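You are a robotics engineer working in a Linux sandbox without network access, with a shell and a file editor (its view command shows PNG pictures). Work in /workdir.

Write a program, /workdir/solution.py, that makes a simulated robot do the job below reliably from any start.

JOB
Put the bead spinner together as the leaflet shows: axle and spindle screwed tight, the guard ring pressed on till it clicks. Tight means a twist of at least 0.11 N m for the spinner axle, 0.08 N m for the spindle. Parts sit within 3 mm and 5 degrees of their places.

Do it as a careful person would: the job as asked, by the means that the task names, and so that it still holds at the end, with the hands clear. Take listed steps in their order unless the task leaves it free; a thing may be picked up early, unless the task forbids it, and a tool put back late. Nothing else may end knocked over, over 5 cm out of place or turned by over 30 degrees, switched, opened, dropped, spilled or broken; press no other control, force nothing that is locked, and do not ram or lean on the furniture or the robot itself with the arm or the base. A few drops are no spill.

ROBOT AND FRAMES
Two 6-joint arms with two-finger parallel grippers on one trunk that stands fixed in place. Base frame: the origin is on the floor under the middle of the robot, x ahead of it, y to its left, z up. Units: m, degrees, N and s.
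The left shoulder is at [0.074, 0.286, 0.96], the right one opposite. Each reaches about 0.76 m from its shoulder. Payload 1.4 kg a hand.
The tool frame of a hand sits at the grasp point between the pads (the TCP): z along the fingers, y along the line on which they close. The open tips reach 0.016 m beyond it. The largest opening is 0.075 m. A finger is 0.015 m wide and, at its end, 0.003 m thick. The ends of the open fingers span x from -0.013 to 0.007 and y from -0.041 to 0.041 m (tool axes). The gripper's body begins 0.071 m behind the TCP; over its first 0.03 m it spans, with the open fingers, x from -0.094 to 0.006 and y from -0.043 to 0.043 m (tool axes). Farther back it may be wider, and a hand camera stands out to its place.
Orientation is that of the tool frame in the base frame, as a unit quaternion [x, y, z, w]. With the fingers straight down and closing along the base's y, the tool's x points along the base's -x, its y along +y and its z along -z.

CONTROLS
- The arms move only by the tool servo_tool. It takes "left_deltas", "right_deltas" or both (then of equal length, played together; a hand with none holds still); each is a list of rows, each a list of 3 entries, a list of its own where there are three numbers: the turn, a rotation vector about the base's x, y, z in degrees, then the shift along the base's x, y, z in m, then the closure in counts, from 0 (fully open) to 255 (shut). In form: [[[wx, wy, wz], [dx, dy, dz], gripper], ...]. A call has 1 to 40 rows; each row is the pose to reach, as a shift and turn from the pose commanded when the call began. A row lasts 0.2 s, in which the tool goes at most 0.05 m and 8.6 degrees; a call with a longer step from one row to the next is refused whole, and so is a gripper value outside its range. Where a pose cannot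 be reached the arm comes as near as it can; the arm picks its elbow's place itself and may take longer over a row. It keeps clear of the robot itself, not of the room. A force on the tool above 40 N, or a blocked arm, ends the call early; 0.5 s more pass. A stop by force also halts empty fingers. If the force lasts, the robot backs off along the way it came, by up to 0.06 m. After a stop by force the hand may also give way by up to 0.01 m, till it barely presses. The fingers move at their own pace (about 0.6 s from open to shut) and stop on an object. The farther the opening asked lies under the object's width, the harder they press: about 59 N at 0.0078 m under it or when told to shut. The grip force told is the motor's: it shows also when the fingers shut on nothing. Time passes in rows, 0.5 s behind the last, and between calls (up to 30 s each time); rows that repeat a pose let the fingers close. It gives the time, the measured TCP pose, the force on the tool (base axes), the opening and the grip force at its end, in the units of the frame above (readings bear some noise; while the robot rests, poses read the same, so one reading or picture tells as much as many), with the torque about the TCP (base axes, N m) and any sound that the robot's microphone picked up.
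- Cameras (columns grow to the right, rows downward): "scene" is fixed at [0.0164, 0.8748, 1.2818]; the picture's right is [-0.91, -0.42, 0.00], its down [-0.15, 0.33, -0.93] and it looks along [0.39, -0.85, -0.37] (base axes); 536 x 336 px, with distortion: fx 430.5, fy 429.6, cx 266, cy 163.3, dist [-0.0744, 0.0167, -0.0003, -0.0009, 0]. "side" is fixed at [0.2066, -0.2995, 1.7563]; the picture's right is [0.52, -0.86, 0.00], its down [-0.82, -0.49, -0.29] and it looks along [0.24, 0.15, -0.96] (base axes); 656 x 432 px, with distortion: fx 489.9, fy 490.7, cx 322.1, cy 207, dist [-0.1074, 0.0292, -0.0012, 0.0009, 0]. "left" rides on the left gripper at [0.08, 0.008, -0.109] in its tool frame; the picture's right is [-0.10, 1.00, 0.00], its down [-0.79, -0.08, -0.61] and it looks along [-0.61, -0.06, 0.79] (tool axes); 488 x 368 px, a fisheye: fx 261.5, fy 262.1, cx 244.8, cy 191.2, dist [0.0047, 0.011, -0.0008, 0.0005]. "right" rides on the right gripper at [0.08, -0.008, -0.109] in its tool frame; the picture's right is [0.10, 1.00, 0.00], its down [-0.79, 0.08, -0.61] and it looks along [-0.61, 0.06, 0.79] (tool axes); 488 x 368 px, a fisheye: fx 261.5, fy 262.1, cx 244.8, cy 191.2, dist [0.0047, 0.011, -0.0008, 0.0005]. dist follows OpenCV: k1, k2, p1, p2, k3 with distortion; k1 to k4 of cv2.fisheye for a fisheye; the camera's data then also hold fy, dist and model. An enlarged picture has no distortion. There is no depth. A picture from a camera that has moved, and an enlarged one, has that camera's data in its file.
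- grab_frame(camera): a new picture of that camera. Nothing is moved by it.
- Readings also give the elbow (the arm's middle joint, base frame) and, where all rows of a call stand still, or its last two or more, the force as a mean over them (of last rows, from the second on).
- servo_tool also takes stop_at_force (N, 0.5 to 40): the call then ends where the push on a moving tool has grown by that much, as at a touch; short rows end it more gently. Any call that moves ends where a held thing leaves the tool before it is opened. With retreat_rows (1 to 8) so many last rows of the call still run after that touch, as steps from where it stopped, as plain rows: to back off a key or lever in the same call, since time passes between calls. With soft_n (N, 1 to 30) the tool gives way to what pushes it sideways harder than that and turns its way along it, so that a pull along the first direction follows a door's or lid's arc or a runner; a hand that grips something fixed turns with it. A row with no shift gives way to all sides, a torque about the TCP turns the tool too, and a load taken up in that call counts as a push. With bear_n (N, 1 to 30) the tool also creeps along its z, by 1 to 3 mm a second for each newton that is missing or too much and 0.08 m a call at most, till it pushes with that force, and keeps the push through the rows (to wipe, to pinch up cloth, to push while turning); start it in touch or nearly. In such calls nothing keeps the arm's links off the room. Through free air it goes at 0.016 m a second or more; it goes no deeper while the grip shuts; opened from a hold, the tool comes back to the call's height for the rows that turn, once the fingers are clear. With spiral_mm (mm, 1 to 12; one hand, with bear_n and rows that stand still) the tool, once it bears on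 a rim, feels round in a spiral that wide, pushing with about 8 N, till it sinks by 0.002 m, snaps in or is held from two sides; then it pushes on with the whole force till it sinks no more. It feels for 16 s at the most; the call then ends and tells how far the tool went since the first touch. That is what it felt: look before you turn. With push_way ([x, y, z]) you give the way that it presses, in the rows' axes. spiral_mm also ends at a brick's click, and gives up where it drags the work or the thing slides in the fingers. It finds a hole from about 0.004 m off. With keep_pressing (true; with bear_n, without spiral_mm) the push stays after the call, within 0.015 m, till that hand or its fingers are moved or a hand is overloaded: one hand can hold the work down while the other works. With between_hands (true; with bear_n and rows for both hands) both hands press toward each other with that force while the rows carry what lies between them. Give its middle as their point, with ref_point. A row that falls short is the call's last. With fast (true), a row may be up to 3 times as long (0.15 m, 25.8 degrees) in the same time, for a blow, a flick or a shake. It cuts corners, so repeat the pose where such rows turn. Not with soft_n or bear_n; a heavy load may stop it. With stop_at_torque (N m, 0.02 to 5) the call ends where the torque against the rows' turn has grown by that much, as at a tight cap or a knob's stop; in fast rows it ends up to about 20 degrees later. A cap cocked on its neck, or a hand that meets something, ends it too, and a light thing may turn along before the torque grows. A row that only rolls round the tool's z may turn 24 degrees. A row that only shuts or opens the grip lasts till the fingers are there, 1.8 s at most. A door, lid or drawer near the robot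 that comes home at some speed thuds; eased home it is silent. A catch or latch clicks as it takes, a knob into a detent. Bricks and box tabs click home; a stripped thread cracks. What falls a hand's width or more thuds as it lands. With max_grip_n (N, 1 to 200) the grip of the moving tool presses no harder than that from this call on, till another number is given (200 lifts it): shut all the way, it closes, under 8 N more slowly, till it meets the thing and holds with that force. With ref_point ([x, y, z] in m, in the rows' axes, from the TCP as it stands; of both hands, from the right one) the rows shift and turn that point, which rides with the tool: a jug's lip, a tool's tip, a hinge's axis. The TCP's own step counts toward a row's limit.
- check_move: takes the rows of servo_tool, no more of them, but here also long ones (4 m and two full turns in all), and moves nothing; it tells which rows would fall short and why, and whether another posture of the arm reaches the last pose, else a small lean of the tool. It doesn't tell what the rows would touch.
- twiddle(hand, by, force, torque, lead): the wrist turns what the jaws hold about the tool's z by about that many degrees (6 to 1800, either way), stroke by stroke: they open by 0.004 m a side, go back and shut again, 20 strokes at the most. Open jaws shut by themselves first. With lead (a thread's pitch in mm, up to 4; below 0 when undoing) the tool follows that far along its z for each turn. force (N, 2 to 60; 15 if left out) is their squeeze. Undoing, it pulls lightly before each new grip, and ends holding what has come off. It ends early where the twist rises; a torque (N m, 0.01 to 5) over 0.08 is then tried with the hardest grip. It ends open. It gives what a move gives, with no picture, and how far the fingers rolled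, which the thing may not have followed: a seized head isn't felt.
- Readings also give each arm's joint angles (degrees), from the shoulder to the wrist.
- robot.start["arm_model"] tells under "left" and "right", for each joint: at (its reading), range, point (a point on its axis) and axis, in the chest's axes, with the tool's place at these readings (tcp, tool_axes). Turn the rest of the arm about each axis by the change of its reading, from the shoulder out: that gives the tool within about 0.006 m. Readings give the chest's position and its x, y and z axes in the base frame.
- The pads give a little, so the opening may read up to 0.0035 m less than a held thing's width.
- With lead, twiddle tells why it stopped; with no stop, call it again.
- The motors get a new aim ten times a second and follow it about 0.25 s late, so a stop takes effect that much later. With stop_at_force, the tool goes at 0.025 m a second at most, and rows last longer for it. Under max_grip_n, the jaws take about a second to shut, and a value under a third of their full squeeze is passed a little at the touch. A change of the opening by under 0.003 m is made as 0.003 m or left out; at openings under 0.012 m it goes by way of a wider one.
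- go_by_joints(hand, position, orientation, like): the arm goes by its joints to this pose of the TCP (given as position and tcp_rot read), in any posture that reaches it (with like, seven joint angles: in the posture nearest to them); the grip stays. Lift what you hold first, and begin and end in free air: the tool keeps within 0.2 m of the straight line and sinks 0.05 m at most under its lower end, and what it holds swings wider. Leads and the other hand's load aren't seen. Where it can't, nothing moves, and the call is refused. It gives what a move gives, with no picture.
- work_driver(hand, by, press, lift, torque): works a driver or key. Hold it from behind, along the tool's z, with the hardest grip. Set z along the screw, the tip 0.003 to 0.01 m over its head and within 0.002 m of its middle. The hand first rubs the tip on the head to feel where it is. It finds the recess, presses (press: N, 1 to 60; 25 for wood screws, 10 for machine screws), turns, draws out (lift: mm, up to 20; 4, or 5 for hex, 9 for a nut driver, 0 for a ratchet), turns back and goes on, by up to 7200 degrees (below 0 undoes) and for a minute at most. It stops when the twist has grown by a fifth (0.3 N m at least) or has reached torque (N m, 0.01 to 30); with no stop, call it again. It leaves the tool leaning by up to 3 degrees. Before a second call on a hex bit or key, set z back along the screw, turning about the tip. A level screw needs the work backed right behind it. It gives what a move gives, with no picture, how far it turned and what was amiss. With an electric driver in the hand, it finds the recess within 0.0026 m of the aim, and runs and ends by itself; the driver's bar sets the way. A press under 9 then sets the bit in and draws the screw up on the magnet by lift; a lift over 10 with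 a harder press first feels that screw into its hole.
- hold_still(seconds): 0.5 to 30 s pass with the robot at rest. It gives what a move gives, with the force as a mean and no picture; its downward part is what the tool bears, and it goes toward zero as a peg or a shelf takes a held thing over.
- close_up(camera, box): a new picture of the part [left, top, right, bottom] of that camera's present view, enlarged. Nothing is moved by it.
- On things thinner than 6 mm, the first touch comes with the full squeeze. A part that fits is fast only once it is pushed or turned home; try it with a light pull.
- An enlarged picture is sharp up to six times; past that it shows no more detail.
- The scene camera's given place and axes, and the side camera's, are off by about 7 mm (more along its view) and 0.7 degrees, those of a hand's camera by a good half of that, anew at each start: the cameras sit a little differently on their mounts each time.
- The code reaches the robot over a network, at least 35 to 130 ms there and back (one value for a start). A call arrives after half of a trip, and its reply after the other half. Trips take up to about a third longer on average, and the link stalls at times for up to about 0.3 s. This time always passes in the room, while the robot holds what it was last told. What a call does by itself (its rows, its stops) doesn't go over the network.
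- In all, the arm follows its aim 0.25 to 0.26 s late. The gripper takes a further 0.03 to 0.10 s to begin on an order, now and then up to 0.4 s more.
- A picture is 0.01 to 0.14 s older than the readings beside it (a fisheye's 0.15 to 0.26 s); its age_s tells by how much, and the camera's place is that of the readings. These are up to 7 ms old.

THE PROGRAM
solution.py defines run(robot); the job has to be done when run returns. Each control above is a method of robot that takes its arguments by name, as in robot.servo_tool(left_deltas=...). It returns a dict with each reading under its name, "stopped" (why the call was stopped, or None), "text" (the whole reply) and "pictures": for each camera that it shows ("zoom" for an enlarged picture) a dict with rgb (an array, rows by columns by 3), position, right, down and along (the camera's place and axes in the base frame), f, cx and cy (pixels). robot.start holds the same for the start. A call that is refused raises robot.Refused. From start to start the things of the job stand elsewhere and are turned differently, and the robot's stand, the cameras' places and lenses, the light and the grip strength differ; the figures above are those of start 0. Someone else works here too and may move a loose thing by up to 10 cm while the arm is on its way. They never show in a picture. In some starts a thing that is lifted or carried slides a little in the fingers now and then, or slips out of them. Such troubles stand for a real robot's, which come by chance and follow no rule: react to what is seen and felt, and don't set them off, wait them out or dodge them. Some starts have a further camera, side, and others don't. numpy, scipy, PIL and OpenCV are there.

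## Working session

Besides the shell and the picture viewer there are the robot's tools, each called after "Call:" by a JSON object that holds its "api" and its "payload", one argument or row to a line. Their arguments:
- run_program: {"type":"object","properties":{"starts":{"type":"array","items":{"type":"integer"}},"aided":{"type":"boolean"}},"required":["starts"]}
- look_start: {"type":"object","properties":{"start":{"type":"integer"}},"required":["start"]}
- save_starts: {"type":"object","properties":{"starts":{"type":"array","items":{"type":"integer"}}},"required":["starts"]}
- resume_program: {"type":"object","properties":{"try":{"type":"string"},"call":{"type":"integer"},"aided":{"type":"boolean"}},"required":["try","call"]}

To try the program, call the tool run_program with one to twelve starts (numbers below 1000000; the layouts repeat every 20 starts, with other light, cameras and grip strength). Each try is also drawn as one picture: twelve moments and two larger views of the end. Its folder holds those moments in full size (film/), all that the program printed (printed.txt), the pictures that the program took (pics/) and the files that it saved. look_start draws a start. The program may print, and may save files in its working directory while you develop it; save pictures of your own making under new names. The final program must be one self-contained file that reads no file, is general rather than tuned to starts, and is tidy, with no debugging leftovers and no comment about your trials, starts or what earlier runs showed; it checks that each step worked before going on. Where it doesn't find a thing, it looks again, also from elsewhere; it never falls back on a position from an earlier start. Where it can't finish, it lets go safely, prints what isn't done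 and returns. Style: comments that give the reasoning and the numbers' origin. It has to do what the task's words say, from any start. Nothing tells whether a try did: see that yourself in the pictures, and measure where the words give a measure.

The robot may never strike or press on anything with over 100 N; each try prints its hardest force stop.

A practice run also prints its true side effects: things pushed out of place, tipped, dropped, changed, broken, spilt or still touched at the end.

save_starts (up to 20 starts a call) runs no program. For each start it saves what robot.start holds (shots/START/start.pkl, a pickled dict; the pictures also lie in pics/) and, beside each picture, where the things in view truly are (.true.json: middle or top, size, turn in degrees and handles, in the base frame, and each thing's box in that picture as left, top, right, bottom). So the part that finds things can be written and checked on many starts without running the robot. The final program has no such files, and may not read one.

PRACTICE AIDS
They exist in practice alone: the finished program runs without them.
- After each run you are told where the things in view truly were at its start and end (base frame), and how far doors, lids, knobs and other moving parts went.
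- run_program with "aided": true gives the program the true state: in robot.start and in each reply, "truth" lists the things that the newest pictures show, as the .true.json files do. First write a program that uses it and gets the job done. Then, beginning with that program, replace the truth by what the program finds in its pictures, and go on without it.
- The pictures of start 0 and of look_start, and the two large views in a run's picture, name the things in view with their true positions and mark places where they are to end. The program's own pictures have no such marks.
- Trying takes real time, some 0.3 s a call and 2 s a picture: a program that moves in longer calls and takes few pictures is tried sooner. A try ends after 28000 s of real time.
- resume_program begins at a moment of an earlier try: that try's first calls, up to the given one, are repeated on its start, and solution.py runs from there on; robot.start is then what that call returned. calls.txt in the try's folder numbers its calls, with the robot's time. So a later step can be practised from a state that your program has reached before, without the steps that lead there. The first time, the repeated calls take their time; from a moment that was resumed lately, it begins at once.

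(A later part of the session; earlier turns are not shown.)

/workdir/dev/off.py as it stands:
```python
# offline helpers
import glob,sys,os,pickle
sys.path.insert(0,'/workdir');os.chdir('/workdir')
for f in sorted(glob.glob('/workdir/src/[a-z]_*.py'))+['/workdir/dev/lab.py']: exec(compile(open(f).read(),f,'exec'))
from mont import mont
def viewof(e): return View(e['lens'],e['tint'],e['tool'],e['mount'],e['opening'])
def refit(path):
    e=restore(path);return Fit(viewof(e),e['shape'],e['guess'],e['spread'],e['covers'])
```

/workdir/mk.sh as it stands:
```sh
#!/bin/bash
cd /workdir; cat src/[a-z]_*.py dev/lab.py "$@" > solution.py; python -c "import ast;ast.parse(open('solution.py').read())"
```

```bash
cd /workdir; cat src/h_job.py; cat dev/lab.py dev/z1.py dev/z2.py; cat ed.py lg.sh ov.sh
```

```text
# ---------------------------------------------------------------- the job

class Job(Bench):
    """The leaflet's steps. Each can be called again after a trouble, and goes on from where it is."""

    def __init__(self, robot):
        super().__init__(robot)
        self.robot = robot
        self.axle, *self.stack, self.bowl, self.ring, self.spindle, self.needle = self.parts

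    def holder_of(self, part, *how):
        """The hand that has the part; it is looked for and fetched if need be."""
        for hand in self.hands.values():
            if hand.part is part:
                return hand
        self.locate(part)
        return self.fetch(part, *how)

    def locate(self, part):
        for _ in range(2):
            if self.place(part) is None:
                self.survey()
        if self.place(part) is None:
            raise Trouble(f"the {part.name} is not to be seen")
        return self.place(part)

    def mount(self, part, mark, mouth, sink, heights, release, proud, turn=None):
        """Put a part in (lengths in mm, as put_in has them), lower it till it is so far above its
        seat, let go, and see that it rests so proud of the seat."""
        hand = self.holder_of(part)
        if turn is None:
            turn = self.best_turn(hand, all_round(pose(part.seat + max(release, 5) * MM * Z)),
                                  (mouth + heights[0] - release) * MM)
        over = self.put_in(hand, turn, mark, part.seat + mouth * MM * Z, sink * MM, np.array(heights) * MM)
        if mouth - sink > release:
            hand.lower(over((release - mouth) * MM), 1.5, hand.held[:3, 3])
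        self.leave(hand, part, part.opening, proud * MM)

    def leave(self, hand, part, opening, proud=0.0):
        """Let go of a part and check it. From higher up, a tall one's base is out of the picture."""
        first = 0.012 if part.base else part.standoff
        self.let_go(hand, opening, first)
        self.confirm(hand, part, proud)
        if first < part.standoff:
            hand.go(raised(hand.meant, part.standoff - first))

    def on_axle(self):
        """What stands on the foot's insert so far, as a mark to steer by."""
        members = [part for part in (self.axle, *self.stack) if part.mounted]
        return Stack([(part.shape, part.seat[2] - self.axle.seat[2]) for part in members]), pose(self.axle.seat)

    def run_down(self, part, height, degrees, squeeze, push):
        """Turn a part down its thread stroke by stroke, holding it at this height (mm)."""
        grips = [grip((0, 0, height), lean, (0, 0, 9)) for lean in (10, 20, 30, 40, 50)]
        _, side, tool, stroke = self.space(part, push=push).longest_stroke(
            self.hands, self.place(part), grips, 0.028, 130)
        hand, place = self.approach(side, part, tool, 0.028)
        start = hand.meant
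        for _ in range(int(np.ceil(degrees / stroke))):
            way = arc(start, place[:3, 3], -stroke)
            hand.queue_grip(0)
            hand.queue(way, -push * Z, PAD)
            hand.queue(way[-1:])
            hand.queue_grip(part.width + 0.012)
            hand.queue(arc(way[-1], place[:3, 3], stroke))
        hand.play(max_grip_n=squeeze)
        self.leave(hand, part, 0.028)

    def tighten(self, hand, centre, stroke, step, push, twist, extra, gives=lambda: False):
        """Turn in small steps till the wrist feels this twist, then some steps more. What the
        joints' friction adds to the reading is first found with open fingers."""
        start, opening = hand.meant, hand.opening
        for _ in range(int(600 / stroke)):
            hand.follow(arc(start, centre, -4))
            idle, left = hand.twist(4), None
            hand.shut(60)
            if not hand.is_holding:
                raise Trouble("the fingers missed what is to be tightened")
            for count in range(int((stroke - 4) / step)):
                hand.press(arc(hand.meant, centre, -step), push, PAD)
                if left is None and (hand.twist(1) - idle > twist - 0.03 and hand.twist(4) - idle > twist
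                                     or count % 3 == 2 and gives()):
                    left = extra + 1
                left = left and left - 1
                if left == 0:
                    return
            hand.open(opening)
            hand.follow(arc(hand.meant, centre, wrap(bearing_of(start[:3, 1]) - bearing_of(hand.meant[:3, 1]))))
            hand.go(start)
        raise Trouble("it does not get tight")

    def stand_axle_up(self):
        """A lying axle can only be taken across, and level fingers bring the camera down to the
        table. So it is let go aslant in the needle's wide hole, where it rights itself on its collar."""
        axle = self.axle
        grips = [grip((0, 0, 34), lean, (0, 0, 12)) for lean in range(62, 95, 6)]
        goals = [pose(NEEDLE_HOLE - 3 * MM * Z, rot(Z, heading) @ rot(Y, tilt))
                 for heading in range(0, 360, 15) for tilt in (5, 15, 25)]
        hand = self.holder_of(axle, grips, goals)
        self.put_in(hand, self.best_turn(hand, goals, 0.04), (FOOT, pose()), NEEDLE_HOLE, 3 * MM, [0.03, 0.01])
        self.let_go(hand, axle.opening, axle.standoff)
        axle.place = pose(carry(self.foot, NEEDLE_HOLE - 9 * MM * Z))

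    def screw_in_axle(self):
        axle = self.axle
        if not axle.mounted:
            held = [hand.held for hand in self.hands.values() if hand.part is axle]
            if angle(held[0][:3, 2], -Z) > 58 if held else self.locate(axle)[2, 2] < 0.9:
                self.stand_axle_up()
            self.mount(axle, (FOOT, pose()), 9, 3.8, (30, 8), 5.2, 5.2)
        if axle.proud:
            # The thread is 4.1 turns long. A light grip slips on the shaft when the collar has landed.
            self.run_down(axle, 37, 1620, 25, 6)
        # The collar gives the leverage, and 11 N on it hold the foot on the table up to 0.3 N m.
        grips = [grip((-2, 0, 12.5), lean, CORNER / MM) for lean in (10, 20, 30, 40)]
        _, side, tool, stroke = self.space(axle, push=11).longest_stroke(
            self.hands, raised(self.seat(axle), 5 * MM), grips, 0.045, 70)
        hand, place = self.approach(side, axle, raised(tool, -5 * MM), 0.045)
        heading = self.foot[:3, 0]

        def foot_turns():
            self.calibration.foot_may_have_moved(1 * MM, 3)
            return self.sight(hand)[1] and angle(self.foot[:3, 0], heading) > 4

        self.tighten(hand, place[:3, 3], stroke, 5, 11, 0.2, 1, foot_turns)
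        self.calibration.foot_may_have_moved(2 * MM, 2)
        self.leave(hand, axle, 0.045)

    def slide_on(self, part):
        # It is let go a little above its seat, where the fingertips still clear the collar.
        mouth = (self.axle.seat[2] + AXLE.height - part.seat[2]) / MM
        self.mount(part, self.on_axle(), mouth, 5.5, (30, 8), 4, 0)

    def lay_spindle_ready(self):
        """Bowl and ring may leave no room to turn the spindle round, so that is done before."""
        self.locate(self.spindle)
        self.bowl.mounted = self.ring.mounted = True
        way = self.ways_to_fetch(self.spindle)
        self.bowl.mounted = self.ring.mounted = False
        if not way(self.spindle.place):
            self.lay_ready(self.spindle, way)

    def set_bowl(self):
        # The bowl hides the axle from close by. Its bore meets the upper bearing 30 mm above its seat.
        self.mount(self.bowl, self.on_axle(), 33, 10, (62,), 0, 0)

    def press_ring_on(self):
        ring = self.ring
        if not ring.mounted:
            self.mount(ring, (BOWL, pose(self.bowl.seat)), 6.6, 5.6, (45, 12), 1, 1)
        # Both fingertips press on the flange, as near to the middle as the collar lets them.
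        grips = [grip((22, 0, 11 + 6), lean, CORNER / MM) for lean in range(0, 40, 5)]
        space = self.space(ring, push=16)
        _, side, tool = cheapest([(cost, side, tool) for side in self.hands for held in grips for cost, tool
                                  in space.ways(side, all_round(self.place(ring)), held, WIDEST, ring.standoff)],
                                 "no arm has room over the guard ring")
        hand, _ = self.approach(side, ring, tool, WIDEST)
        touch = raised(hand.meant, -6 * MM)
        hand.lower(touch, 2, CORNER)
        try:
            for force in range(4, 33, 2):
                hand.press([touch], force, CORNER)
                if "snap" in hand.reply["text"]:
                    break
        finally:
            ring.fast = "snap" in hand.reply["text"]
        hand.queue([touch])
        hand.go(raised(touch, ring.standoff))
        if not ring.fast:
            raise Trouble("the guard ring did not click")
        self.confirm(hand, ring, 0.0)

    def screw_on_spindle(self):
        spindle, ring = self.spindle, self.ring
        if not spindle.mounted:
            self.mount(spindle, (RING, pose(ring.seat)), 11, 4.5, (40, 10), 6.5, 6)
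        if spindle.proud:
            # The thread is 6 turns long. Pressed down, the bowl's bearings drag more than it does.
            self.run_down(spindle, 51, 2500, 40, 9)
        # To tighten it, one hand pinches the ring's collar while the other turns.
        pinches = [grip((4, across * 37.5, 16.5 + 4), lean, CORNER / MM) for across in (1, -1) for lean in (45, 55)]
        grips = [grip((0, 0, 52), lean, (0, 0, 8)) for lean in (50, 62)]
        space, plans = self.space(ring), []
        for side, held in itertools.product(self.hands, pinches):
            for cost, tool in space.ways(side, all_round(self.place(ring), range(0, 360, 15)), held, 0.018, ring.standoff):
                if cost < 3 and 25 < ARM_SIGN[side] * bearing_of(tool[:3, 2]) < 100:
                    beside = self.space(spindle, [carry(tool, gripper(0.018))])
                    turn = beside.longest_stroke([OTHER[side]], self.place(spindle), grips, 0.04, 60,
                                                 spindle.standoff, apart_from=tool)
                    plans += [(cost + turn[0], side, tool, *turn[2:])] if turn else []
        _, side, pinch, tool, stroke = cheapest(plans, "the hands have no room to tighten the spindle")
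        holder, _ = self.approach(side, ring, raised(pinch, -4 * MM), 0.018)
        hand, place = self.approach(OTHER[side], spindle, tool, 0.04, alone=False)
        holder.shut(30)
        if not holder.is_holding:
            raise Trouble("the fingers missed the guard ring")
        # Past 0.16 N m the bowl slips in the ring, so some steps more do the thread no harm.
        self.tighten(hand, place[:3, 3], stroke, 4, 2, 0.11, 3)
        holder.open(0.018)
        self.leave(hand, spindle, 0.04)
        self.park(hand)
        holder.go(raised(holder.tool, ring.standoff))

    def see_hook(self):
        """How far the needle's hook is turned from the x axis of its place, seen from well above."""
        needle = self.needle
        hand = self.hand_over(carry(self.place(needle), STEM[-1]))
        if needle.mounted:
            self.sight(hand)
        place = self.place(needle)
        fit = self.look(hand, NEEDLE, place, rest_spread(NEEDLE, place, 6 * MM, 2 * MM) + spread(0, [1.5, 1.5, 0]),
                        needle, carry(place, STEM[15]))
        turn, clearness = hook_turn(fit.view, fit.pose)
        if fit.support < 0.35 or clearness < 2:
            self.lose(needle)
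        if not needle.mounted:
            needle.place = place = settled(NEEDLE, needle.rests, fit.pose)
        return bearing_of(place[:3, :3].T @ fit.pose[:3, :3] @ rot(Z, turn) @ X)

    def next_needle_move(self, hook):
        """The first of the moves that end with the needle in the foot and its hook along the foot's y.

        The hook must stay between the fingers or ahead of them, so one grip can't always turn it
        far enough. Gives side, grip, the grip's turn about the needle, whether it goes to the foot,
        and the turn at which it ends. Turns are counted in tens of degrees."""
        needle, space = self.needle, self.space(self.needle)
        places = {True: self.seat(needle)} | ({} if needle.mounted else {False: needle.place})
        moves = []
        for side, held in itertools.product(self.hands, needle.grips):
            clear = [not in_gripper(carry(held @ pose(r=rot(Z, hook + 10 * k)), HOOK), needle.width, 1.5 * MM).any()
                     for k in range(36)]
            poses = [(cost, in_foot, k) for in_foot, place in places.items() for k, (cost, _) in enumerate(
                space.ways(side, all_round(place, range(0, 360, 10)), held, needle.opening, needle.standoff)) if cost < 3]
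            moves += [(a[0] + b[0] + 1, clear, *a[1:], side, held, *b[1:]) for a in poses for b in poses
                      if b[1] > a[1] or b[1] == a[1] and places[a[1]][2, 2] > 0.9]

        @functools.cache
        def best(in_foot, turned_by, most):
            options = []
            for cost, clear, here, first, side, held, there, last in moves:
                if here == in_foot and clear[(turned_by - first) % 36]:
                    after = (turned_by + last - first) % 36
                    if there and abs(wrap(hook + 10 * after - 90)) <= 5:
                        options.append((cost, side, held, first, there, last + wrap(90 - hook) / 10 - wrap(10 * after) / 10))
                    elif most > 1:
                        options.append((cost + (best(there, after, most - 1) or [np.inf])[0], side, held, first, there, last))
            return cheapest(options)

        return cheapest([best(needle.mounted, 0, 3) or [np.inf]], "no arm can turn the needle as it has to stand")[1:]

    def stand_needle(self):
        needle = self.needle
        for _ in range(8):
            self.locate(needle)
            hook = self.see_hook()
            if needle.mounted and abs(wrap(hook - 90)) < 2:
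                needle.fast = True
                return
            side, held, first, to_foot, last = self.next_needle_move(hook)
            tool = self.place(needle) @ pose(r=rot(Z, 10 * first)) @ inv(held)
            if to_foot and not needle.mounted:
                self.take(needle, side, tool, held, needle.width, needle.opening)
                self.mount(needle, (FOOT, pose()), 16.5, 7, (30, 8), 0, 0, self.foot[:3, :3] @ rot(Z, 10 * last))
            else:
                hand, place = self.approach(side, needle, tool, needle.opening)
                hand.shut(20)
                hand.follow(arc(hand.meant, place[:3, 3], wrap(10 * (last - first))))
                self.let_go(hand, needle.opening, needle.standoff)
        raise Trouble("the needle's hook does not stay as the leaflet shows it")

    def recover(self, keep):
        """Get the hands out into free air. A part that is still held is kept, or laid on the table."""
        for hand in self.hands.values():
            hand.rows = []
            if hand.part and not hand.is_holding or not hand.part and hand.closure == 255:
                hand.open(min(hand.opening + 0.015, WIDEST))
                hand.part = None
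            if hand.tool[2, 3] < 0.93:
                hand.queue([hand.tool])
                hand.follow(sweep(hand.side, [hand.joints, overhead(hand.side, hand.tool, hand.tool[2, 3] + 0.05)]))
            if hand.part and not keep:
                self.put_aside(hand)

    def steps(self):
        first, sleeve, second = self.stack
        return [("find the parts", self.survey), ("screw the axle in", self.screw_in_axle),
                ("slide the first bearing on", lambda: self.slide_on(first)),
                ("slide the sleeve on", lambda: self.slide_on(sleeve)),
                ("slide the second bearing on", lambda: self.slide_on(second)),
                ("lay the spindle ready", self.lay_spindle_ready),
                ("set the bowl on", self.set_bowl), ("press the guard ring on", self.press_ring_on),
                ("screw the spindle on", self.screw_on_spindle), ("stand the needle in the foot", self.stand_needle)]

    def attempt(self, action, *arguments):
        """Whether an action ran without trouble."""
        try:
            action(*arguments)
            return True
        except (Trouble, self.robot.Refused) as trouble:
            print("Trouble:", trouble)
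            return False

    def do(self, step):
        for count in range(6):
            if self.attempt(step):
                return True
            self.attempt(self.recover, count % 2 == 0)
        return False


def run(robot):
    job = Job(robot)
    left = job.steps()
    while left and job.do(left[0][1]):
        left.pop(0)
    for hand in job.hands.values():
        job.attempt(job.park, hand)
    print("Not done: " + "; ".join(name for name, _ in left) if left else "The bead spinner is put together.")


# ---- development helpers
import pickle,time,sys,os,traceback
np.set_printoptions(precision=2,suppress=True,linewidth=170)
def overlay(fits,scale=1,gamma=0.8,view=None):
    v=view or fits[0].view;im=cv2.resize((255*(v.lens['rgb']/255.)**gamma).astype(np.uint8),None,fx=scale,fy=scale,interpolation=cv2.INTER_CUBIC)
    for k,f in enumerate(fits):
        p,uv,n,c=f.outline()
        if len(p)<2: continue
        g,ok=f.edges(uv,n,c,3)
        for u,o,gg in zip(uv,ok,g):
            x,y=(int(round(t)) for t in (u+.5)*scale-.5)
            cv2.rectangle(im,(x,y),(x+1,y+1),(0,255,255) if o and abs(gg)<1.3 else (255,0,255),-1)
        cv2.putText(im,'%.2f/%d'%(f.support,f.count),(30,28+14*k),0,0.45,(255,255,0),1)
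    return im
NPIC=[0];SPY=[]
def keep(im,tag=''):
    im=np.ascontiguousarray(im);cv2.putText(im,tag,(30,14),0,0.45,(255,255,0),1);cv2.imwrite('o%03d.jpg'%NPIC[0],im[...,::-1]);NPIC[0]+=1;return NPIC[0]-1
def mm(d): return np.round(np.array(d)*([1e3]*3+[1]*3)[:len(d)],1)
def log(*a):
    if SPY:
        with open('log.txt','a') as f: print('%4d %6.1f'%(SPY[0].n,SPY[0].t),*a,file=f)
class Spy:
    """wraps the robot: remembers truths and texts"""
    def __init__(s,robot,n=0): SPY[:]=[s];s._r=robot;s.start=robot.start;s.Refused=robot.Refused;s.truth={};s._see(robot.start);s.f=open('replies.txt','w');s.t=robot.start.get('t',0);s.n=n
    def _see(s,r):
        seen={}
        for t in r.get('truth') or []: seen.setdefault(t['name'],[]).append(t)
        s.truth.update(seen);s.seen=seen
    def __getattr__(s,n):
        def call(**k):
            s.n+=1;r=getattr(s._r,n)(**k)
            if r.get('truth'): s._see(r)
            s.t=r.get('t',s.t)
            s.f.write('--- %d %s %s\n%s\n'%(s.n,n,{a:(b if 'deltas' not in a else (len(b),np.round(b[-1][0],1),np.round(np.array(b[-1][1])*1e3,1),b[-1][2])) for a,b in k.items()},r['text'][:1500]));s.f.flush()
            odd=[l for l in r['text'].split('\n') if not l.startswith(('left_','right_','chest','t:','left joints','right joints','stops so far'))]
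            if odd and n in('servo_tool','hold_still'): log('SAID',' | '.join(odd)[:250])
            return r
        return call
def tell(*names):
    r=SPY[0]
    return ' '.join('T:%s %s y%d t%d z%s'%(n[-6:],t['centre'][:2],t['yaw'],t['tilt'],t['foot_top_z'][0]) for n in names for t in r.seen.get(n,[]))
SHAPES={k:v for k,v in list(globals().items()) if k.isupper() and hasattr(v,'outline')}
def shape_name(sh): return next((k for k,v in SHAPES.items() if v is sh),type(sh).__name__)
class Pk(pickle.Pickler):
    def persistent_id(s,o):
        if isinstance(o,Spy): return 'robot'
        if isinstance(o,type) and o.__name__ in globals() and globals()[o.__name__] is o: return 'class:'+o.__name__
        if hasattr(o,'outline') and not isinstance(o,type) and shape_name(o) in SHAPES: return shape_name(o)
class Upk(pickle.Unpickler):
    def persistent_load(s,k): return (SPY[0] if SPY else None) if k=='robot' else globals()[k[6:]] if k.startswith('class:') else SHAPES[k]
def save(o,path,mode='wb'):
    with open(path,mode) as f: Pk(f).dump(o)
def restore(path):
    with open(path,'rb') as f: return Upk(f).load()
def dump(job,name):
    r=SPY[0];save(dict(job=job,start=r.start,n=r.n),'job_%s.pkl'%name);log('DUMP',name)
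def undump(robot,path):
    r=Spy(robot);d=restore(path);r.start=d['start'];r.n=d['n'];fresh={p.name:p for p in kit()}
    for p in d['job'].parts: p.__dict__.update({k:v for k,v in fresh[p.name].__dict__.items() if k not in('place','mounted','proud','fast','base')});p.base=fresh[p.name].base and d['job'].ring
    return d['job']
def record(f,tag):
    if not SPY: return
    v=f.view;k=keep(overlay([f]),tag)
    save(dict(lens=v.lens,tint=v.tint,tool=v.tool,mount=v.mount,opening=v.opening,shape=f.shape,guess=f.guess,spread=np.linalg.inv(f.prior),covers=f.covers,pose=f.pose,support=f.support,truth=SPY[0].seen,tag=tag),'fit%03d.pkl'%k)
    log('  o%03d'%k,tag,'%.2f/%d s%.1f'%(f.support,f.count,f.surprise),mm(difference(f.guess,f.pose)))
def wrap_method(cls,name,after):
    old=getattr(cls,name)
    def new(s,*a,**k):
        r=old(s,*a,**k);after(s,r,*a,**k);return r
    setattr(cls,name,new)
wrap_method(Bench,'look',lambda s,f,hand,shape,*a,**k:record(f,hand.side[0]+' '+shape_name(shape)))
wrap_method(Calibration,'observe',lambda s,r,hand,f:record(f,hand.side[0]+' sight'))
def _found(s,r,views):
    log('FOUND foot',mm(s.foot[:3,3])[:2],round(s.calibration.state[26]),'rack',None if s.rack is None else mm(s.rack[:3,3])[:2],*['%s %s'%(p.name[-6:],None if p.place is None else (*np.int32(mm(carry(p.place,p.shape.middle))).tolist(),int(bearing_of(p.place[:3,2])),int(angle(p.place[:3,2],Z)))) for p in s.parts if not p.mounted])
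    if SPY: save(dict(views=views,job=s,truth=SPY[0].truth),'survey%d.pkl'%s.surveys)
wrap_method(Bench,'find_all',_found)
def _plan(s,r,side,part,tool,*a,**k): log('AT',part.name,side,'hd %d lean %d room %d'%(bearing_of(-tool[:3,0]+tool[:3,2]),angle(tool[:3,2],-Z),joint_room(side,tool)),'miss',mm(difference(r[0].tool,r[0].meant))[:3])
wrap_method(Bench,'approach',_plan)
def _insp(s,r,hand,part): log('INSPECTED',part.name,mm(carry(part.place,part.shape.middle)),int(bearing_of(part.place[:3,2])),int(angle(part.place[:3,2],Z)),tell(TRUE[part.name]))
wrap_method(Bench,'inspect',_insp)
wrap_method(Hand,'shut',lambda s,r,*a:log('shut',s.side,s.opening))
wrap_method(Hand,'twist',lambda s,r,n:log('twist',n,round(r,2),tell('spinner axle' if s.opening>.02 else 'spindle'),tell('spinner foot' if s.opening>.02 else 'spinner bowl')))
def _press(s,r,path,force,at):
    if s.part or np.array_equal(at,CORNER): log('press',force,'short',mm(carry(s.tool,at)-carry(path[-1],at)))
wrap_method(Hand,'press',_press)
TRUE={'axle':'spinner axle','first bearing':'ball bearing','second bearing':'ball bearing','sleeve':'spacer sleeve','bowl':'spinner bowl','guard ring':'guard ring','spindle':'spindle','needle':'beading needle'}
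wrap_method(Bench,'confirm',lambda s,r,hand,part,proud:log('CONFIRMED',part.name,tell(TRUE[part.name],'spinner foot')))
wrap_method(Job,'see_hook',lambda s,r:log('HOOK',round(r,1),'world',round(wrap(r+bearing_of(s.place(s.needle)[:3,0])),1),tell('beading needle','spinner foot')))
wrap_method(Job,'next_needle_move',lambda s,r,h:log('MOVE',r[0],'lean',round(angle(r[1][:3,2],-Z)),r[2:]))
_attempt=Job.attempt
def attempt(s,action,*a):
    def spy(*a):
        try: action(*a)
        except (Trouble,s.robot.Refused) as e: log('TROUBLE',e,[(f.name,f.lineno) for f in traceback.extract_tb(e.__traceback__)][1:]);raise
    return _attempt(s,spy,*a)
Job.attempt=attempt
def drive(job,first=0,last=99,only=None):
    for i,(name,step) in enumerate(job.steps()):
        if first<=i<=last and (only is None or i in only):
            dump(job,str(i));log('STEP',i,name)
            if not job.do(step): print('FAILED',name);break
    dump(job,'end')
    for hand in job.hands.values(): job.attempt(job.park,hand)
def run(robot): drive(Job(Spy(robot)))

OFFSET,LEVEL=22,11
def run(robot):
    job=undump(robot,'/workdir/runs/035_start%d/job_7.pkl'%(10 if abs(robot.start['t']-541)<5 else 3))
    drive(job,7,9)
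import sys
def sub(path,*pairs):
    s=open('/workdir/src/'+path).read()
    for a,b in zip(pairs[::2],pairs[1::2]):
        assert s.count(a)==1,(path,s.count(a),a[:70])
        s=s.replace(a,b)
    open('/workdir/src/'+path,'w').write(s)
def between(path,a,b,new):
    s=open('/workdir/src/'+path).read();assert s.count(a)==1,(s.count(a),a);i=s.index(a);j=s.index(b,i+1) if b else len(s)
    open('/workdir/src/'+path,'w').write(s[:i]+new+s[j:])
#!/bin/bash
# lg.sh RUN_startS [pattern] : log without pictures
grep -v "SAID stops so far: [0-9]*$" /workdir/runs/$1/log.txt | grep -E "${2:-.}" | cut -c1-${3:-200}
#!/bin/bash
# ov.sh run out cols scale idx...
cd /workdir; d=$(ls -d runs/$1* | head -1); o=$2; c=$3; s=$4; shift 4
python mont.py v/$o.png $c $s $(for i in "$@"; do printf "$d/o%03d.jpg " $i; done) >/dev/null
```

```bash
cd /workdir; ./lg.sh 041_start17 . 230 | awk '/STEP 7/{f=1} f' | head -110
```

```text
 268  496.2 STEP 7 press the guard ring on
 273  511.6   o075 r RING 0.88/297 s1.2 [0.  3.6 2.1 0.5 0.5 0. ]
 275  513.3   o076 r RING 0.91/341 s0.8 [-0.6  0.  -0.3  0.5  0.5 -0. ]
 279  518.5 AT guard ring right hd 29 lean 45 room 66 miss [-0.3 -0.6  0.8]
 280  521.0 shut right 0.0033
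 282  523.5   o077 r RING 0.97/233 s2.1 [-1.  -0.   2.5 -1.4 -0.6 -0. ]
 284  526.6   o078 r sight 1.00/52 s0.3 [ 0.1 -0.1  0.   0.1 -0.   0. ]
 285  526.6   o079 r RING 0.91/245 s0.2 [ 0.2  0.   0.1 -0.2 -0.1  0.1]
 287  528.2   o080 r BOWL 0.92/278 s2.5 [-1.1 -0.6  0.3  0.4  1.1 -0. ]
 288  528.2   o081 r RING 0.92/245 s0.1 [ 0.1 -0.   0.  -0.  -0.1  0. ]
 291  531.2   o082 r BOWL 0.90/173 s0.7 [ 0.   0.6 -0.4 -0.  -0.   0. ]
 294  535.6 press 1.5 short [-0.2  0.7  0.1]
 297  539.5   o083 r sight 0.97/37 s0.7 [ 0.1 -0.1  0.1  0.2  0.1  0. ]
 298  539.5   o084 r RING 0.98/326 s0.7 [-0.2 -0.5  0.2  0.3  0.5 -0. ]
 298  539.5 CONFIRMED guard ring T:d ring [0.554, 0.0] y-1 t0 z0.803 T:r foot [0.553, -0.022] y-91 t0 z0.74
 302  545.4   o085 r RING 0.94/302 s0.5 [ 1.4 -1.7  0.3  0.1  0.3 -0. ]
 304  547.2   o086 r RING 0.94/330 s0.7 [ 0.  -1.8  0.   0.3  0.2 -0. ]
 308  552.5 AT guard ring right hd -2 lean 35 room 24 miss [0.5 1.6 1.5]
 309  554.1 press 2 short [ 1.6  0.8 -3.1]
 310  555.1 press 4 short [ 0.8  0.8 -4.9]
 311  556.1 press 6 short [ 1.2  1.1 -5.6]
 312  557.2 press 8 short [-0.1  1.2 -6.7]
 313  558.3 press 10 short [-1.3  1.6 -8.8]
 314  559.4 press 12 short [-1.6  1.1 -9.6]
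 315  560.4 press 14 short [ -2.3   1.7 -10.9]
 316  561.9 SAID stopped in row 2 (right hand): the arm was blocked (hand on something outside); the commanded pose is now the measured one
 316  561.9 TROUBLE stopped in row 2 (right hand): the arm was blocked (hand on something outside); the commanded pose is now the measured one [('press_ring_on', 1790), ('new', 2017), ('press', 875), ('play', 841)]
 321  568.1   o087 r RING 0.92/304 s0.5 [ 0.2 -0.5  0.   0.2  0.5 -0. ]
 324  570.9   o088 r RING 0.96/337 s0.7 [-0.4 -1.4 -0.2  0.3  0.4  0. ]
 328  576.2 AT guard ring right hd -2 lean 35 room 24 miss [-0.3 -0.7 -1.9]
 329  577.8 press 2 short [ 0.4 -0.3 -2.4]
 330  578.8 press 4 short [ 0.1  0.2 -3.7]
 331  579.9 press 6 short [ 0.2 -0.  -5.3]
 332  580.9 press 8 short [-0.7  1.  -5.9]
 333  581.9 press 10 short [-0.9  0.7 -7.5]
 334  583.0 press 12 short [-1.5  1.4 -8.2]
 335  584.1 press 14 short [-2.3  0.3 -9.7]
 336  585.1 press 16 short [ -3.    1.2 -10.9]
 337  586.6 SAID stopped in row 2 (right hand): the arm was blocked (hand on something outside); the commanded pose is now the measured one
 337  586.6 TROUBLE stopped in row 2 (right hand): the arm was blocked (hand on something outside); the commanded pose is now the measured one [('press_ring_on', 1790), ('new', 2017), ('press', 875), ('play', 841)]
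 344  594.9   o089 r RING 0.93/303 s0.7 [ 1.4 -1.7  0.4  0.3  0.5 -0. ]
 346  596.8   o090 r RING 0.92/342 s0.8 [-0.6 -1.6  0.   0.3  0.5  0. ]
 347  598.9 AT guard ring right hd -2 lean 35 room 24 miss [0.7 0.8 1. ]
 348  600.8 press 2 short [-3.3  2.  -2.7]
 349  601.9 press 4 short [-2.6  2.2 -4. ]
 350  603.1 press 6 short [-2.5  1.5 -5.3]
 351  604.1 press 8 short [-2.7  2.5 -5.4]
 352  605.2 press 10 short [-3.   2.3 -7.4]
 353  606.2 press 12 short [-3.6  0.7 -8.9]
 354  607.2 press 14 short [-4.6  2.1 -9.8]
 355  608.2 press 16 short [ -4.4   1.8 -11. ]
 356  609.8 SAID stopped in row 2 (right hand): the arm was blocked (hand on something outside); the commanded pose is now the measured one
 356  609.8 TROUBLE stopped in row 2 (right hand): the arm was blocked (hand on something outside); the commanded pose is now the measured one [('press_ring_on', 1790), ('new', 2017), ('press', 875), ('play', 841)]
 361  615.7   o091 r RING 0.93/302 s0.7 [ 0.3 -0.  -0.2  0.2  0.6  0. ]
 366  620.6   o092 r RING 0.94/342 s0.7 [-1.1 -0.5 -0.1  0.3  0.5  0. ]
 368  623.8 AT guard ring right hd -2 lean 35 room 24 miss [ 0.2 -0.2  2.2]
 369  625.5 press 2 short [ 0.7  0.9 -1.9]
 370  626.5 press 4 short [-0.7  1.7 -3.8]
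 371  627.5 press 6 short [-0.4  1.7 -4.5]
 372  628.6 press 8 short [-0.8  2.1 -6. ]
 373  629.6 press 10 short [-0.7  1.8 -7.4]
 374  630.6 press 12 short [-2.3  2.3 -8.5]
 375  631.7 press 14 short [-2.8  2.6 -9.2]
 376  632.7 press 16 short [ -3.    2.  -10.5]
 377  634.2 SAID stopped in row 2 (right hand): the arm was blocked (hand on something outside); the commanded pose is now the measured one
 377  634.2 TROUBLE stopped in row 2 (right hand): the arm was blocked (hand on something outside); the commanded pose is now the measured one [('press_ring_on', 1790), ('new', 2017), ('press', 875), ('play', 841)]
 385  643.4   o093 r RING 0.94/301 s0.7 [ 0.7 -0.6  0.5  0.3  0.6 -0. ]
 388  646.2   o094 r RING 0.97/336 s1.1 [-1.  -1.5 -0.9  0.3  0.5  0. ]
 392  651.5 AT guard ring right hd -2 lean 35 room 24 miss [-1.2 -0.5 -4.5]
 393  653.1 press 2 short [ 0.4  1.3 -2.1]
 394  654.1 press 4 short [ 0.1  1.3 -3.6]
 395  655.2 press 6 short [ 0.2  0.8 -5. ]
 396  656.2 press 8 short [-0.8  2.  -6.2]
 397  657.2 press 10 short [-1.3  2.  -7.6]
 398  658.2 press 12 short [-2.   1.9 -8.3]
 399  659.3 press 14 short [-2.6  1.9 -9.9]
 400  660.3 press 16 short [ -3.3   2.6 -10.9]
 401  661.9 SAID stopped in row 2 (right hand): the arm was blocked (hand on something outside); the commanded pose is now the measured one
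 401  661.9 TROUBLE stopped in row 2 (right hand): the arm was blocked (hand on something outside); the commanded pose is now the measured one [('press_ring_on', 1790), ('new', 2017), ('press', 875), ('play', 841)]
 406  668.0   o095 r RING 0.93/301 s0.6 [0.6 0.2 0.5 0.2 0.5 0. ]
 408  669.9   o096 r RING 0.93/335 s1.3 [-2.5 -1.8 -0.6  0.3  0.5 -0. ]
 410  673.2 AT guard ring right hd -2 lean 35 room 24 miss [-0.7 -0.3  0.8]
 411  674.8 press 2 short [ 0.1  0.5 -2.2]
 412  675.8 press 4 short [-0.9  1.4 -2.8]
 413  676.9 press 6 short [-0.7  1.8 -4.4]
 414  677.9 press 8 short [-1.2  2.5 -5.2]
 415  679.0 press 10 short [-1.2  0.2 -7.6]
 416  680.1 press 12 short [-2.3  1.4 -8.5]
 417  681.1 press 14 short [-3.5  2.1 -9.7]
 418  682.1 press 16 short [ -3.4   1.9 -10.5]
 419  683.6 SAID stopped in row 2 (right hand): the arm was blocked (hand on something outside); the commanded pose is now the measured one
 419  683.6 TROUBLE stopped in row 2 (right hand): the arm was blocked (hand on something outside); the commanded pose is now the measured one [('press_ring_on', 1790), ('new', 2017), ('press', 875), ('play', 841)]
 420  685.5 DUMP end
```

```bash
cd /workdir; for s in 0 7 6; do echo == $s; ./lg.sh 041_start$s . 200 | awk '/STEP 7/{f=1} /STEP 8/{f=0} f' | grep -E "AT|press|SAID|TROUBLE" | head -30; done; cat dev/t13.py
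```

```text
== 0
 293  651.6 STEP 7 press the guard ring on
 302  671.0 AT guard ring right hd 29 lean 35 room 71 miss [0.4 0.3 0.3]
 319  689.2 press 1.5 short [-0.1 -0.6 -1.8]
 333  706.2 AT guard ring right hd -27 lean 30 room 26 miss [ 0.6 -0.6  0.8]
 334  707.8 press 2 short [ 0.6 -0.3 -2.1]
 335  708.8 press 4 short [ 0.1  0.  -2.9]
 336  709.8 press 6 short [-0.1  0.2 -3.6]
 337  710.7 press 8 short [-0.9  0.7 -4.5]
 338  711.7 press 10 short [-1.2 -0.7 -5.2]
 339  712.6 press 12 short [-1.8  0.4 -6.2]
 340  713.6 press 14 short [-2.6  0.6 -6.8]
 341  714.6 SAID heard: snap
 341  714.6 press 16 short [-4.1  0.9 -7.6]
== 7
 266  503.5 STEP 7 press the guard ring on
 273  516.1 AT guard ring left hd -59 lean 25 room 50 miss [-0.  -0.1  0.9]
 287  532.4 press 1.5 short [ 0.7  1.2 -1.6]
 299  550.2 AT guard ring left hd 83 lean 5 room 14 miss [-0.3  0.1 -1. ]
 300  551.8 press 2 short [-1.4  1.  -1. ]
 301  552.8 press 4 short [-1.1  1.7 -2.1]
 302  553.8 press 6 short [-1.1  2.1 -3. ]
 303  554.8 press 8 short [-1.6  2.3 -4.2]
 304  555.8 press 10 short [-1.4  2.8 -5. ]
 305  556.8 press 12 short [-1.6  3.8 -5.8]
 306  557.7 press 14 short [-1.5  4.2 -6.2]
 307  558.7 press 16 short [-1.3  4.5 -6.8]
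 308  559.7 press 18 short [-1.6  5.  -7.4]
 309  560.7 press 20 short [-2.8  5.7 -9.3]
 310  561.7 SAID heard: snap
 310  561.7 press 22 short [ -3.5   5.8 -10. ]
== 6
 268  551.4 STEP 7 press the guard ring on
 276  567.8 AT guard ring right hd 89 lean 25 room 45 miss [-0.   0.4  0.5]
 289  586.7 press 1.5 short [-0.7 -0.2 -0. ]
 302  604.2 AT guard ring right hd -58 lean 15 room 31 miss [-0.8 -0.9  0.1]
 303  605.9 press 2 short [ 1.3 -0.  -0.4]
 304  606.9 press 4 short [ 1.3 -0.2 -1.2]
 305  607.9 press 6 short [ 1.3 -0.6 -1.9]
 306  609.0 press 8 short [ 0.6 -0.1 -2.1]
 307  610.0 press 10 short [ 1.1 -1.1 -2.6]
 308  611.0 press 12 short [ 0.6 -1.1 -3.4]
 309  612.0 press 14 short [ 0.4 -2.  -4. ]
 310  613.1 press 16 short [ 0.6 -1.9 -4.2]
 311  614.1 press 18 short [ 0.2 -1.7 -4.4]
 312  615.1 SAID heard: snap
 312  615.1 press 20 short [ 0.2 -1.8 -5. ]
exec(open('dev/off.py').read())
def lead(side,t,F,at):
    q=joints_for(side,t);h=Hand.__new__(Hand);h.side=side
    return np.linalg.norm((chain(side,q+h.load(q,F,at))[0]-t)[:3,3])*1e3
import json
for s in range(20):
    tr=json.load(open(sorted(glob.glob(f'shots/{s}/pics/*scene.true.json')+glob.glob(f'shots/{s}/pics/*.true.json'))[0]))
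    ths=[t for f in glob.glob(f'shots/{s}/pics/*.true.json') for t in json.load(open(f))['things']] if isinstance(tr,dict) else tr
    f=[t for t in ths if t['name']=='spinner foot'][0]
    foot=pose([*f['centre'][:2],TABLE],rot(Z,f['yaw']));out=[]
    for z in (86,24):
      c=carry(foot,np.array([-23,0,z])*MM);best=[]
      for side in ARM_BASE:
        for lean in range(0,50,5):
            for hd in range(-90,91,10):
                t=pose(c,leaning(hd,lean))@pose(-CORNER)
                if joint_room(side,t)>4 and joint_room(side,raised(t,.04))>1: best.append((round(lead(side,t,-20*Z,CORNER)/20,1),side[0],lean,hd))
      out.append(min(best))
    print(s,mm(c)[:2],out)
```

```bash
cd /workdir; grep -A12 -E "^--- 31[3-6] " runs/041_start17/replies.txt | cut -c1-220 | grep -v "^left" | head -60; sed -n 310,320p runs/041_start17/calls.txt | cut -c1-150
cat > dev/z4.py <<'E'
def run(robot):
    for n in (18,22,26,30):
        r=robot.servo_tool(right_deltas=[[[0,0,0],[0,0,0],0]]*12,bear_n=n,push_way=[0,0,-1])
        print(n,r['t'],r['right_position'],r['right_wrist_force'],[l for l in r['text'].split('\n') if not l.startswith(('left','right_','chest','t:','right joints'))])
        if 'snap' in r['text'] or r['stopped']: break
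E
./mk.sh dev/z4.py
```

```text
--- 313 servo_tool {'right_deltas': (2, array([-0.9,  2.6,  0.2]), array([-10. ,  -4.3, -12.9]), 0)}
t: 558.3
right_position: [0.5758, 0.007, 0.83]
right_tcp_rot: [0.024, 0.951, 0.022, 0.307]
right_wrist_force: [-3.9, -2.7, 9.4]
--
--- 314 servo_tool {'right_deltas': (2, array([-0.9,  2.6,  0.2]), array([-10.3,  -4.5, -12.4]), 0)}
t: 559.4
right_position: [0.5756, 0.0066, 0.8292]
right_tcp_rot: [0.024, 0.952, 0.021, 0.304]
right_wrist_force: [-0.5, 0.4, 12.5]
--
--- 315 servo_tool {'right_deltas': (2, array([-0.9,  2.6,  0.2]), array([-10.6,  -4.7, -11.8]), 0)}
t: 560.4
right_position: [0.5748, 0.0071, 0.8279]
right_tcp_rot: [0.023, 0.952, 0.023, 0.305]
right_wrist_force: [0.5, -0.4, 15.3]
--
--- 316 servo_tool {'right_deltas': (2, array([-0.9,  2.6,  0.1]), array([-10.9,  -4.9, -11.3]), 0)}
t: 561.9
right_position: [0.5832, 0.0088, 0.8385]
right_tcp_rot: [0.029, 0.945, 0.028, 0.326]
right_wrist_force: [-1.9, -0.4, -0.5]
310 555.1 s servo_tool
311 556.1 s servo_tool
312 557.2 s servo_tool
313 558.3 s servo_tool
314 559.4 s servo_tool
315 560.4 s servo_tool
316 561.9 s servo_tool
317 563.8 s servo_tool
318 565.4 s servo_tool
319 566.9 s servo_tool
320 568.1 s servo_tool
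```

Call:
{"api": "resume_program", "payload": {
  "try": "041_start17",
  "call": 313,
  "aided": true
}}

```text
start 17: the program ran to its end; ended at 569 s after 4 calls; force stops 0; side effects: sp guard is still touched; picture: runs/044_start17/film.png
truly, at the start (base frame, m): spinner foot middle [0.554, -0.022, 0.75], turned -91.0 degrees; ball bearing middle [0.512, -0.18, 0.768], turned 90.0 degrees; ball bearing middle [0.428, -0.18, 0.768], turned 90.0 degrees; spacer sleeve middle [0.47, -0.18, 0.773], turned 90.0 degrees; spinner bowl middle [0.583, 0.138, 0.77], turned 93.0 degrees; beading needle middle [0.599, -0.182, 0.796], turned 110.0 degrees; spinner axle middle [0.488, -0.278, 0.753], turned 70.0 degrees; guard ring middle [0.413, 0.055, 0.752], turned 11.0 degrees; spindle middle [0.498, 0.22, 0.75], turned 101.0 degrees; peg block middle [0.518, -0.18, 0.755], turned -90.0 degrees; brake cheek middle [0.458, -0.415, 0.774], turned -93.0 degrees; plain cheek middle [0.528, -0.415, 0.771], turned -86.0 degrees; coil bridge middle [0.603, -0.375, 0.779], turned 3.0 degrees; brake cheek middle [0.458, -0.495, 0.774], turned -87.0 degrees; plain cheek middle [0.528, -0.495, 0.771], turned -94.0 degrees; coil bridge middle [0.603, -0.485, 0.779], turned -3.0 degrees
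truly, at the end (base frame, m): spinner foot middle [0.553, -0.022, 0.75], turned -92.0 degrees; ball bearing middle [0.554, 0.001, 0.801], turned 115.0 degrees; ball bearing middle [0.554, 0.001, 0.778], turned 148.0 degrees; spacer sleeve middle [0.554, 0.001, 0.789], turned 97.0 degrees; spinner bowl middle [0.555, 0.001, 0.804], turned 92.0 degrees; beading needle middle [0.599, -0.183, 0.796], turned 110.0 degrees; spinner axle middle [0.554, 0.001, 0.779], turned -136.0 degrees; guard ring middle [0.556, 0.002, 0.816], turned 0.0 degrees; spindle middle [0.499, 0.22, 0.75], turned 44.0 degrees; leaflet middle [0.747, -0.02, 0.873], turned -90.0 degrees; peg block middle [0.517, -0.18, 0.755], turned -90.0 degrees; coil bridge middle [0.603, -0.375, 0.779], turned 3.0 degrees; plain cheek middle [0.528, -0.415, 0.771], turned -86.0 degrees; brake cheek middle [0.458, -0.415, 0.774], turned -93.0 degrees
18 561.4 [0.5774, 0.0082, 0.8288] [-1.5, -0.3, 17.1] []
22 564.4 [0.5781, 0.0084, 0.8271] [-6.2, -3.3, 21.2] []
26 567.5 [0.5793, 0.0088, 0.8258] [-9.9, -4.5, 25.7] []
30 569.1 [0.5817, 0.0084, 0.836] [-0.2, 0.4, 0.9] ['stops so far: 1', 'stopped in row 6 (right hand): the arm was blocked (hand on something outside); the commanded pose is now the measured one']
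```

View /workdir/runs/044_start17/film.png

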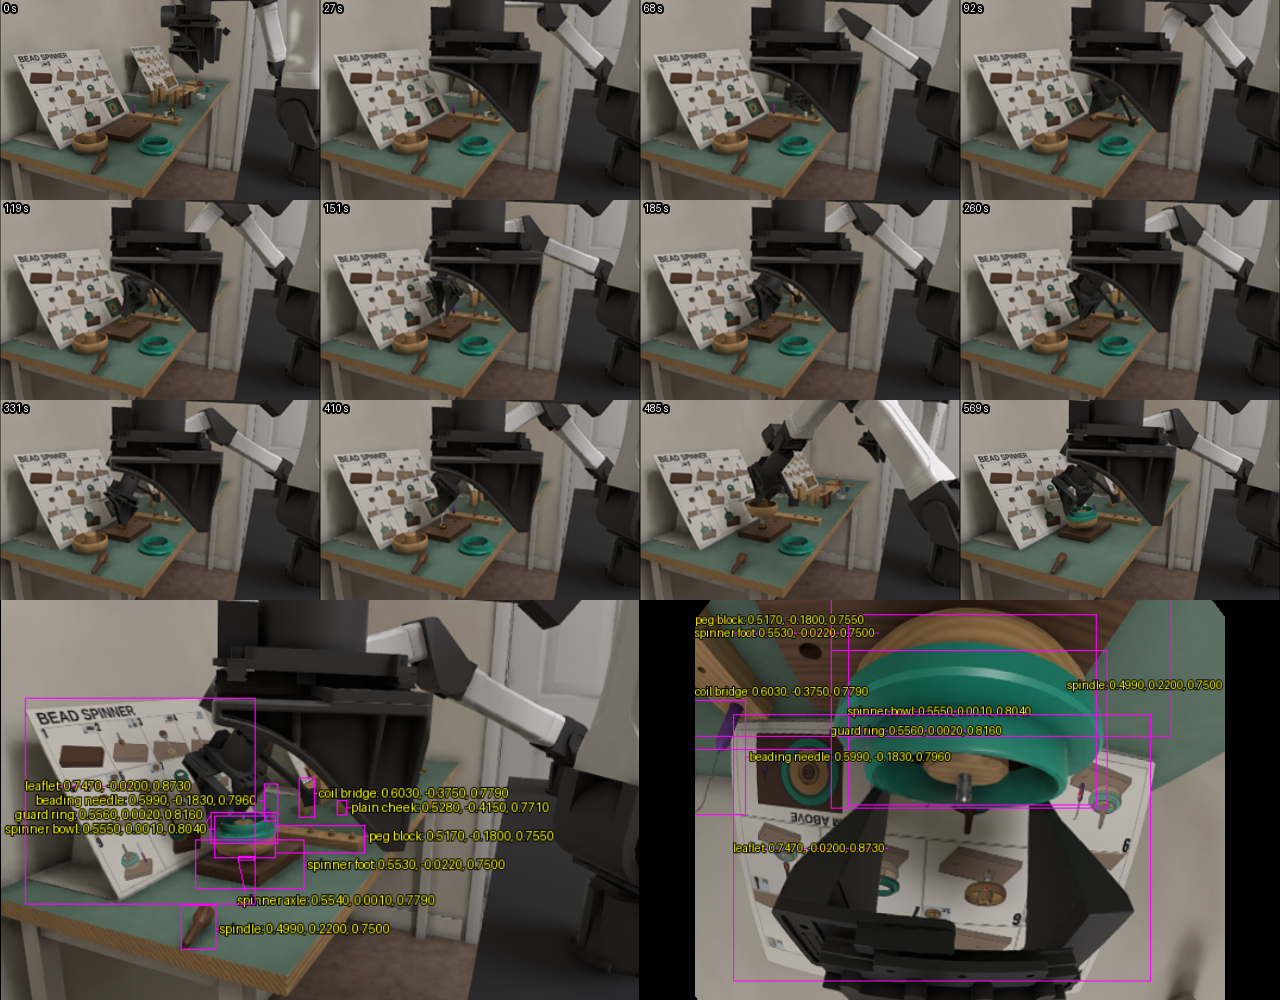

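```bash
cd /workdir; grep -l "heard: snap" runs/*/log.txt runs/*/printed.txt runs/*/replies.txt 2>/dev/null | head -20; ls runs/044_start17 runs/044_start17/film; ls runs/044_start17/pics | tail -5
```

```text
runs/035_start3/log.txt
runs/039_start10/log.txt
runs/040_start7/log.txt
runs/041_start0/log.txt
runs/041_start6/log.txt
runs/041_start7/log.txt
runs/026_start10/printed.txt
runs/026_start10/replies.txt
runs/035_start3/replies.txt
runs/039_start10/replies.txt
runs/040_start7/replies.txt
runs/041_start0/replies.txt
runs/041_start6/replies.txt
runs/041_start7/replies.txt
runs/044_start17:
calls.txt
film
film.png
printed.txt
solution.py

runs/044_start17/film:
00_0s.png
01_27s.png
02_68s.png
03_92s.png
04_119s.png
05_151s.png
06_185s.png
07_260s.png
08_331s.png
09_410s.png
10_485s.png
11_569s.pngls: cannot access 'runs/044_start17/pics': No such file or directory
```

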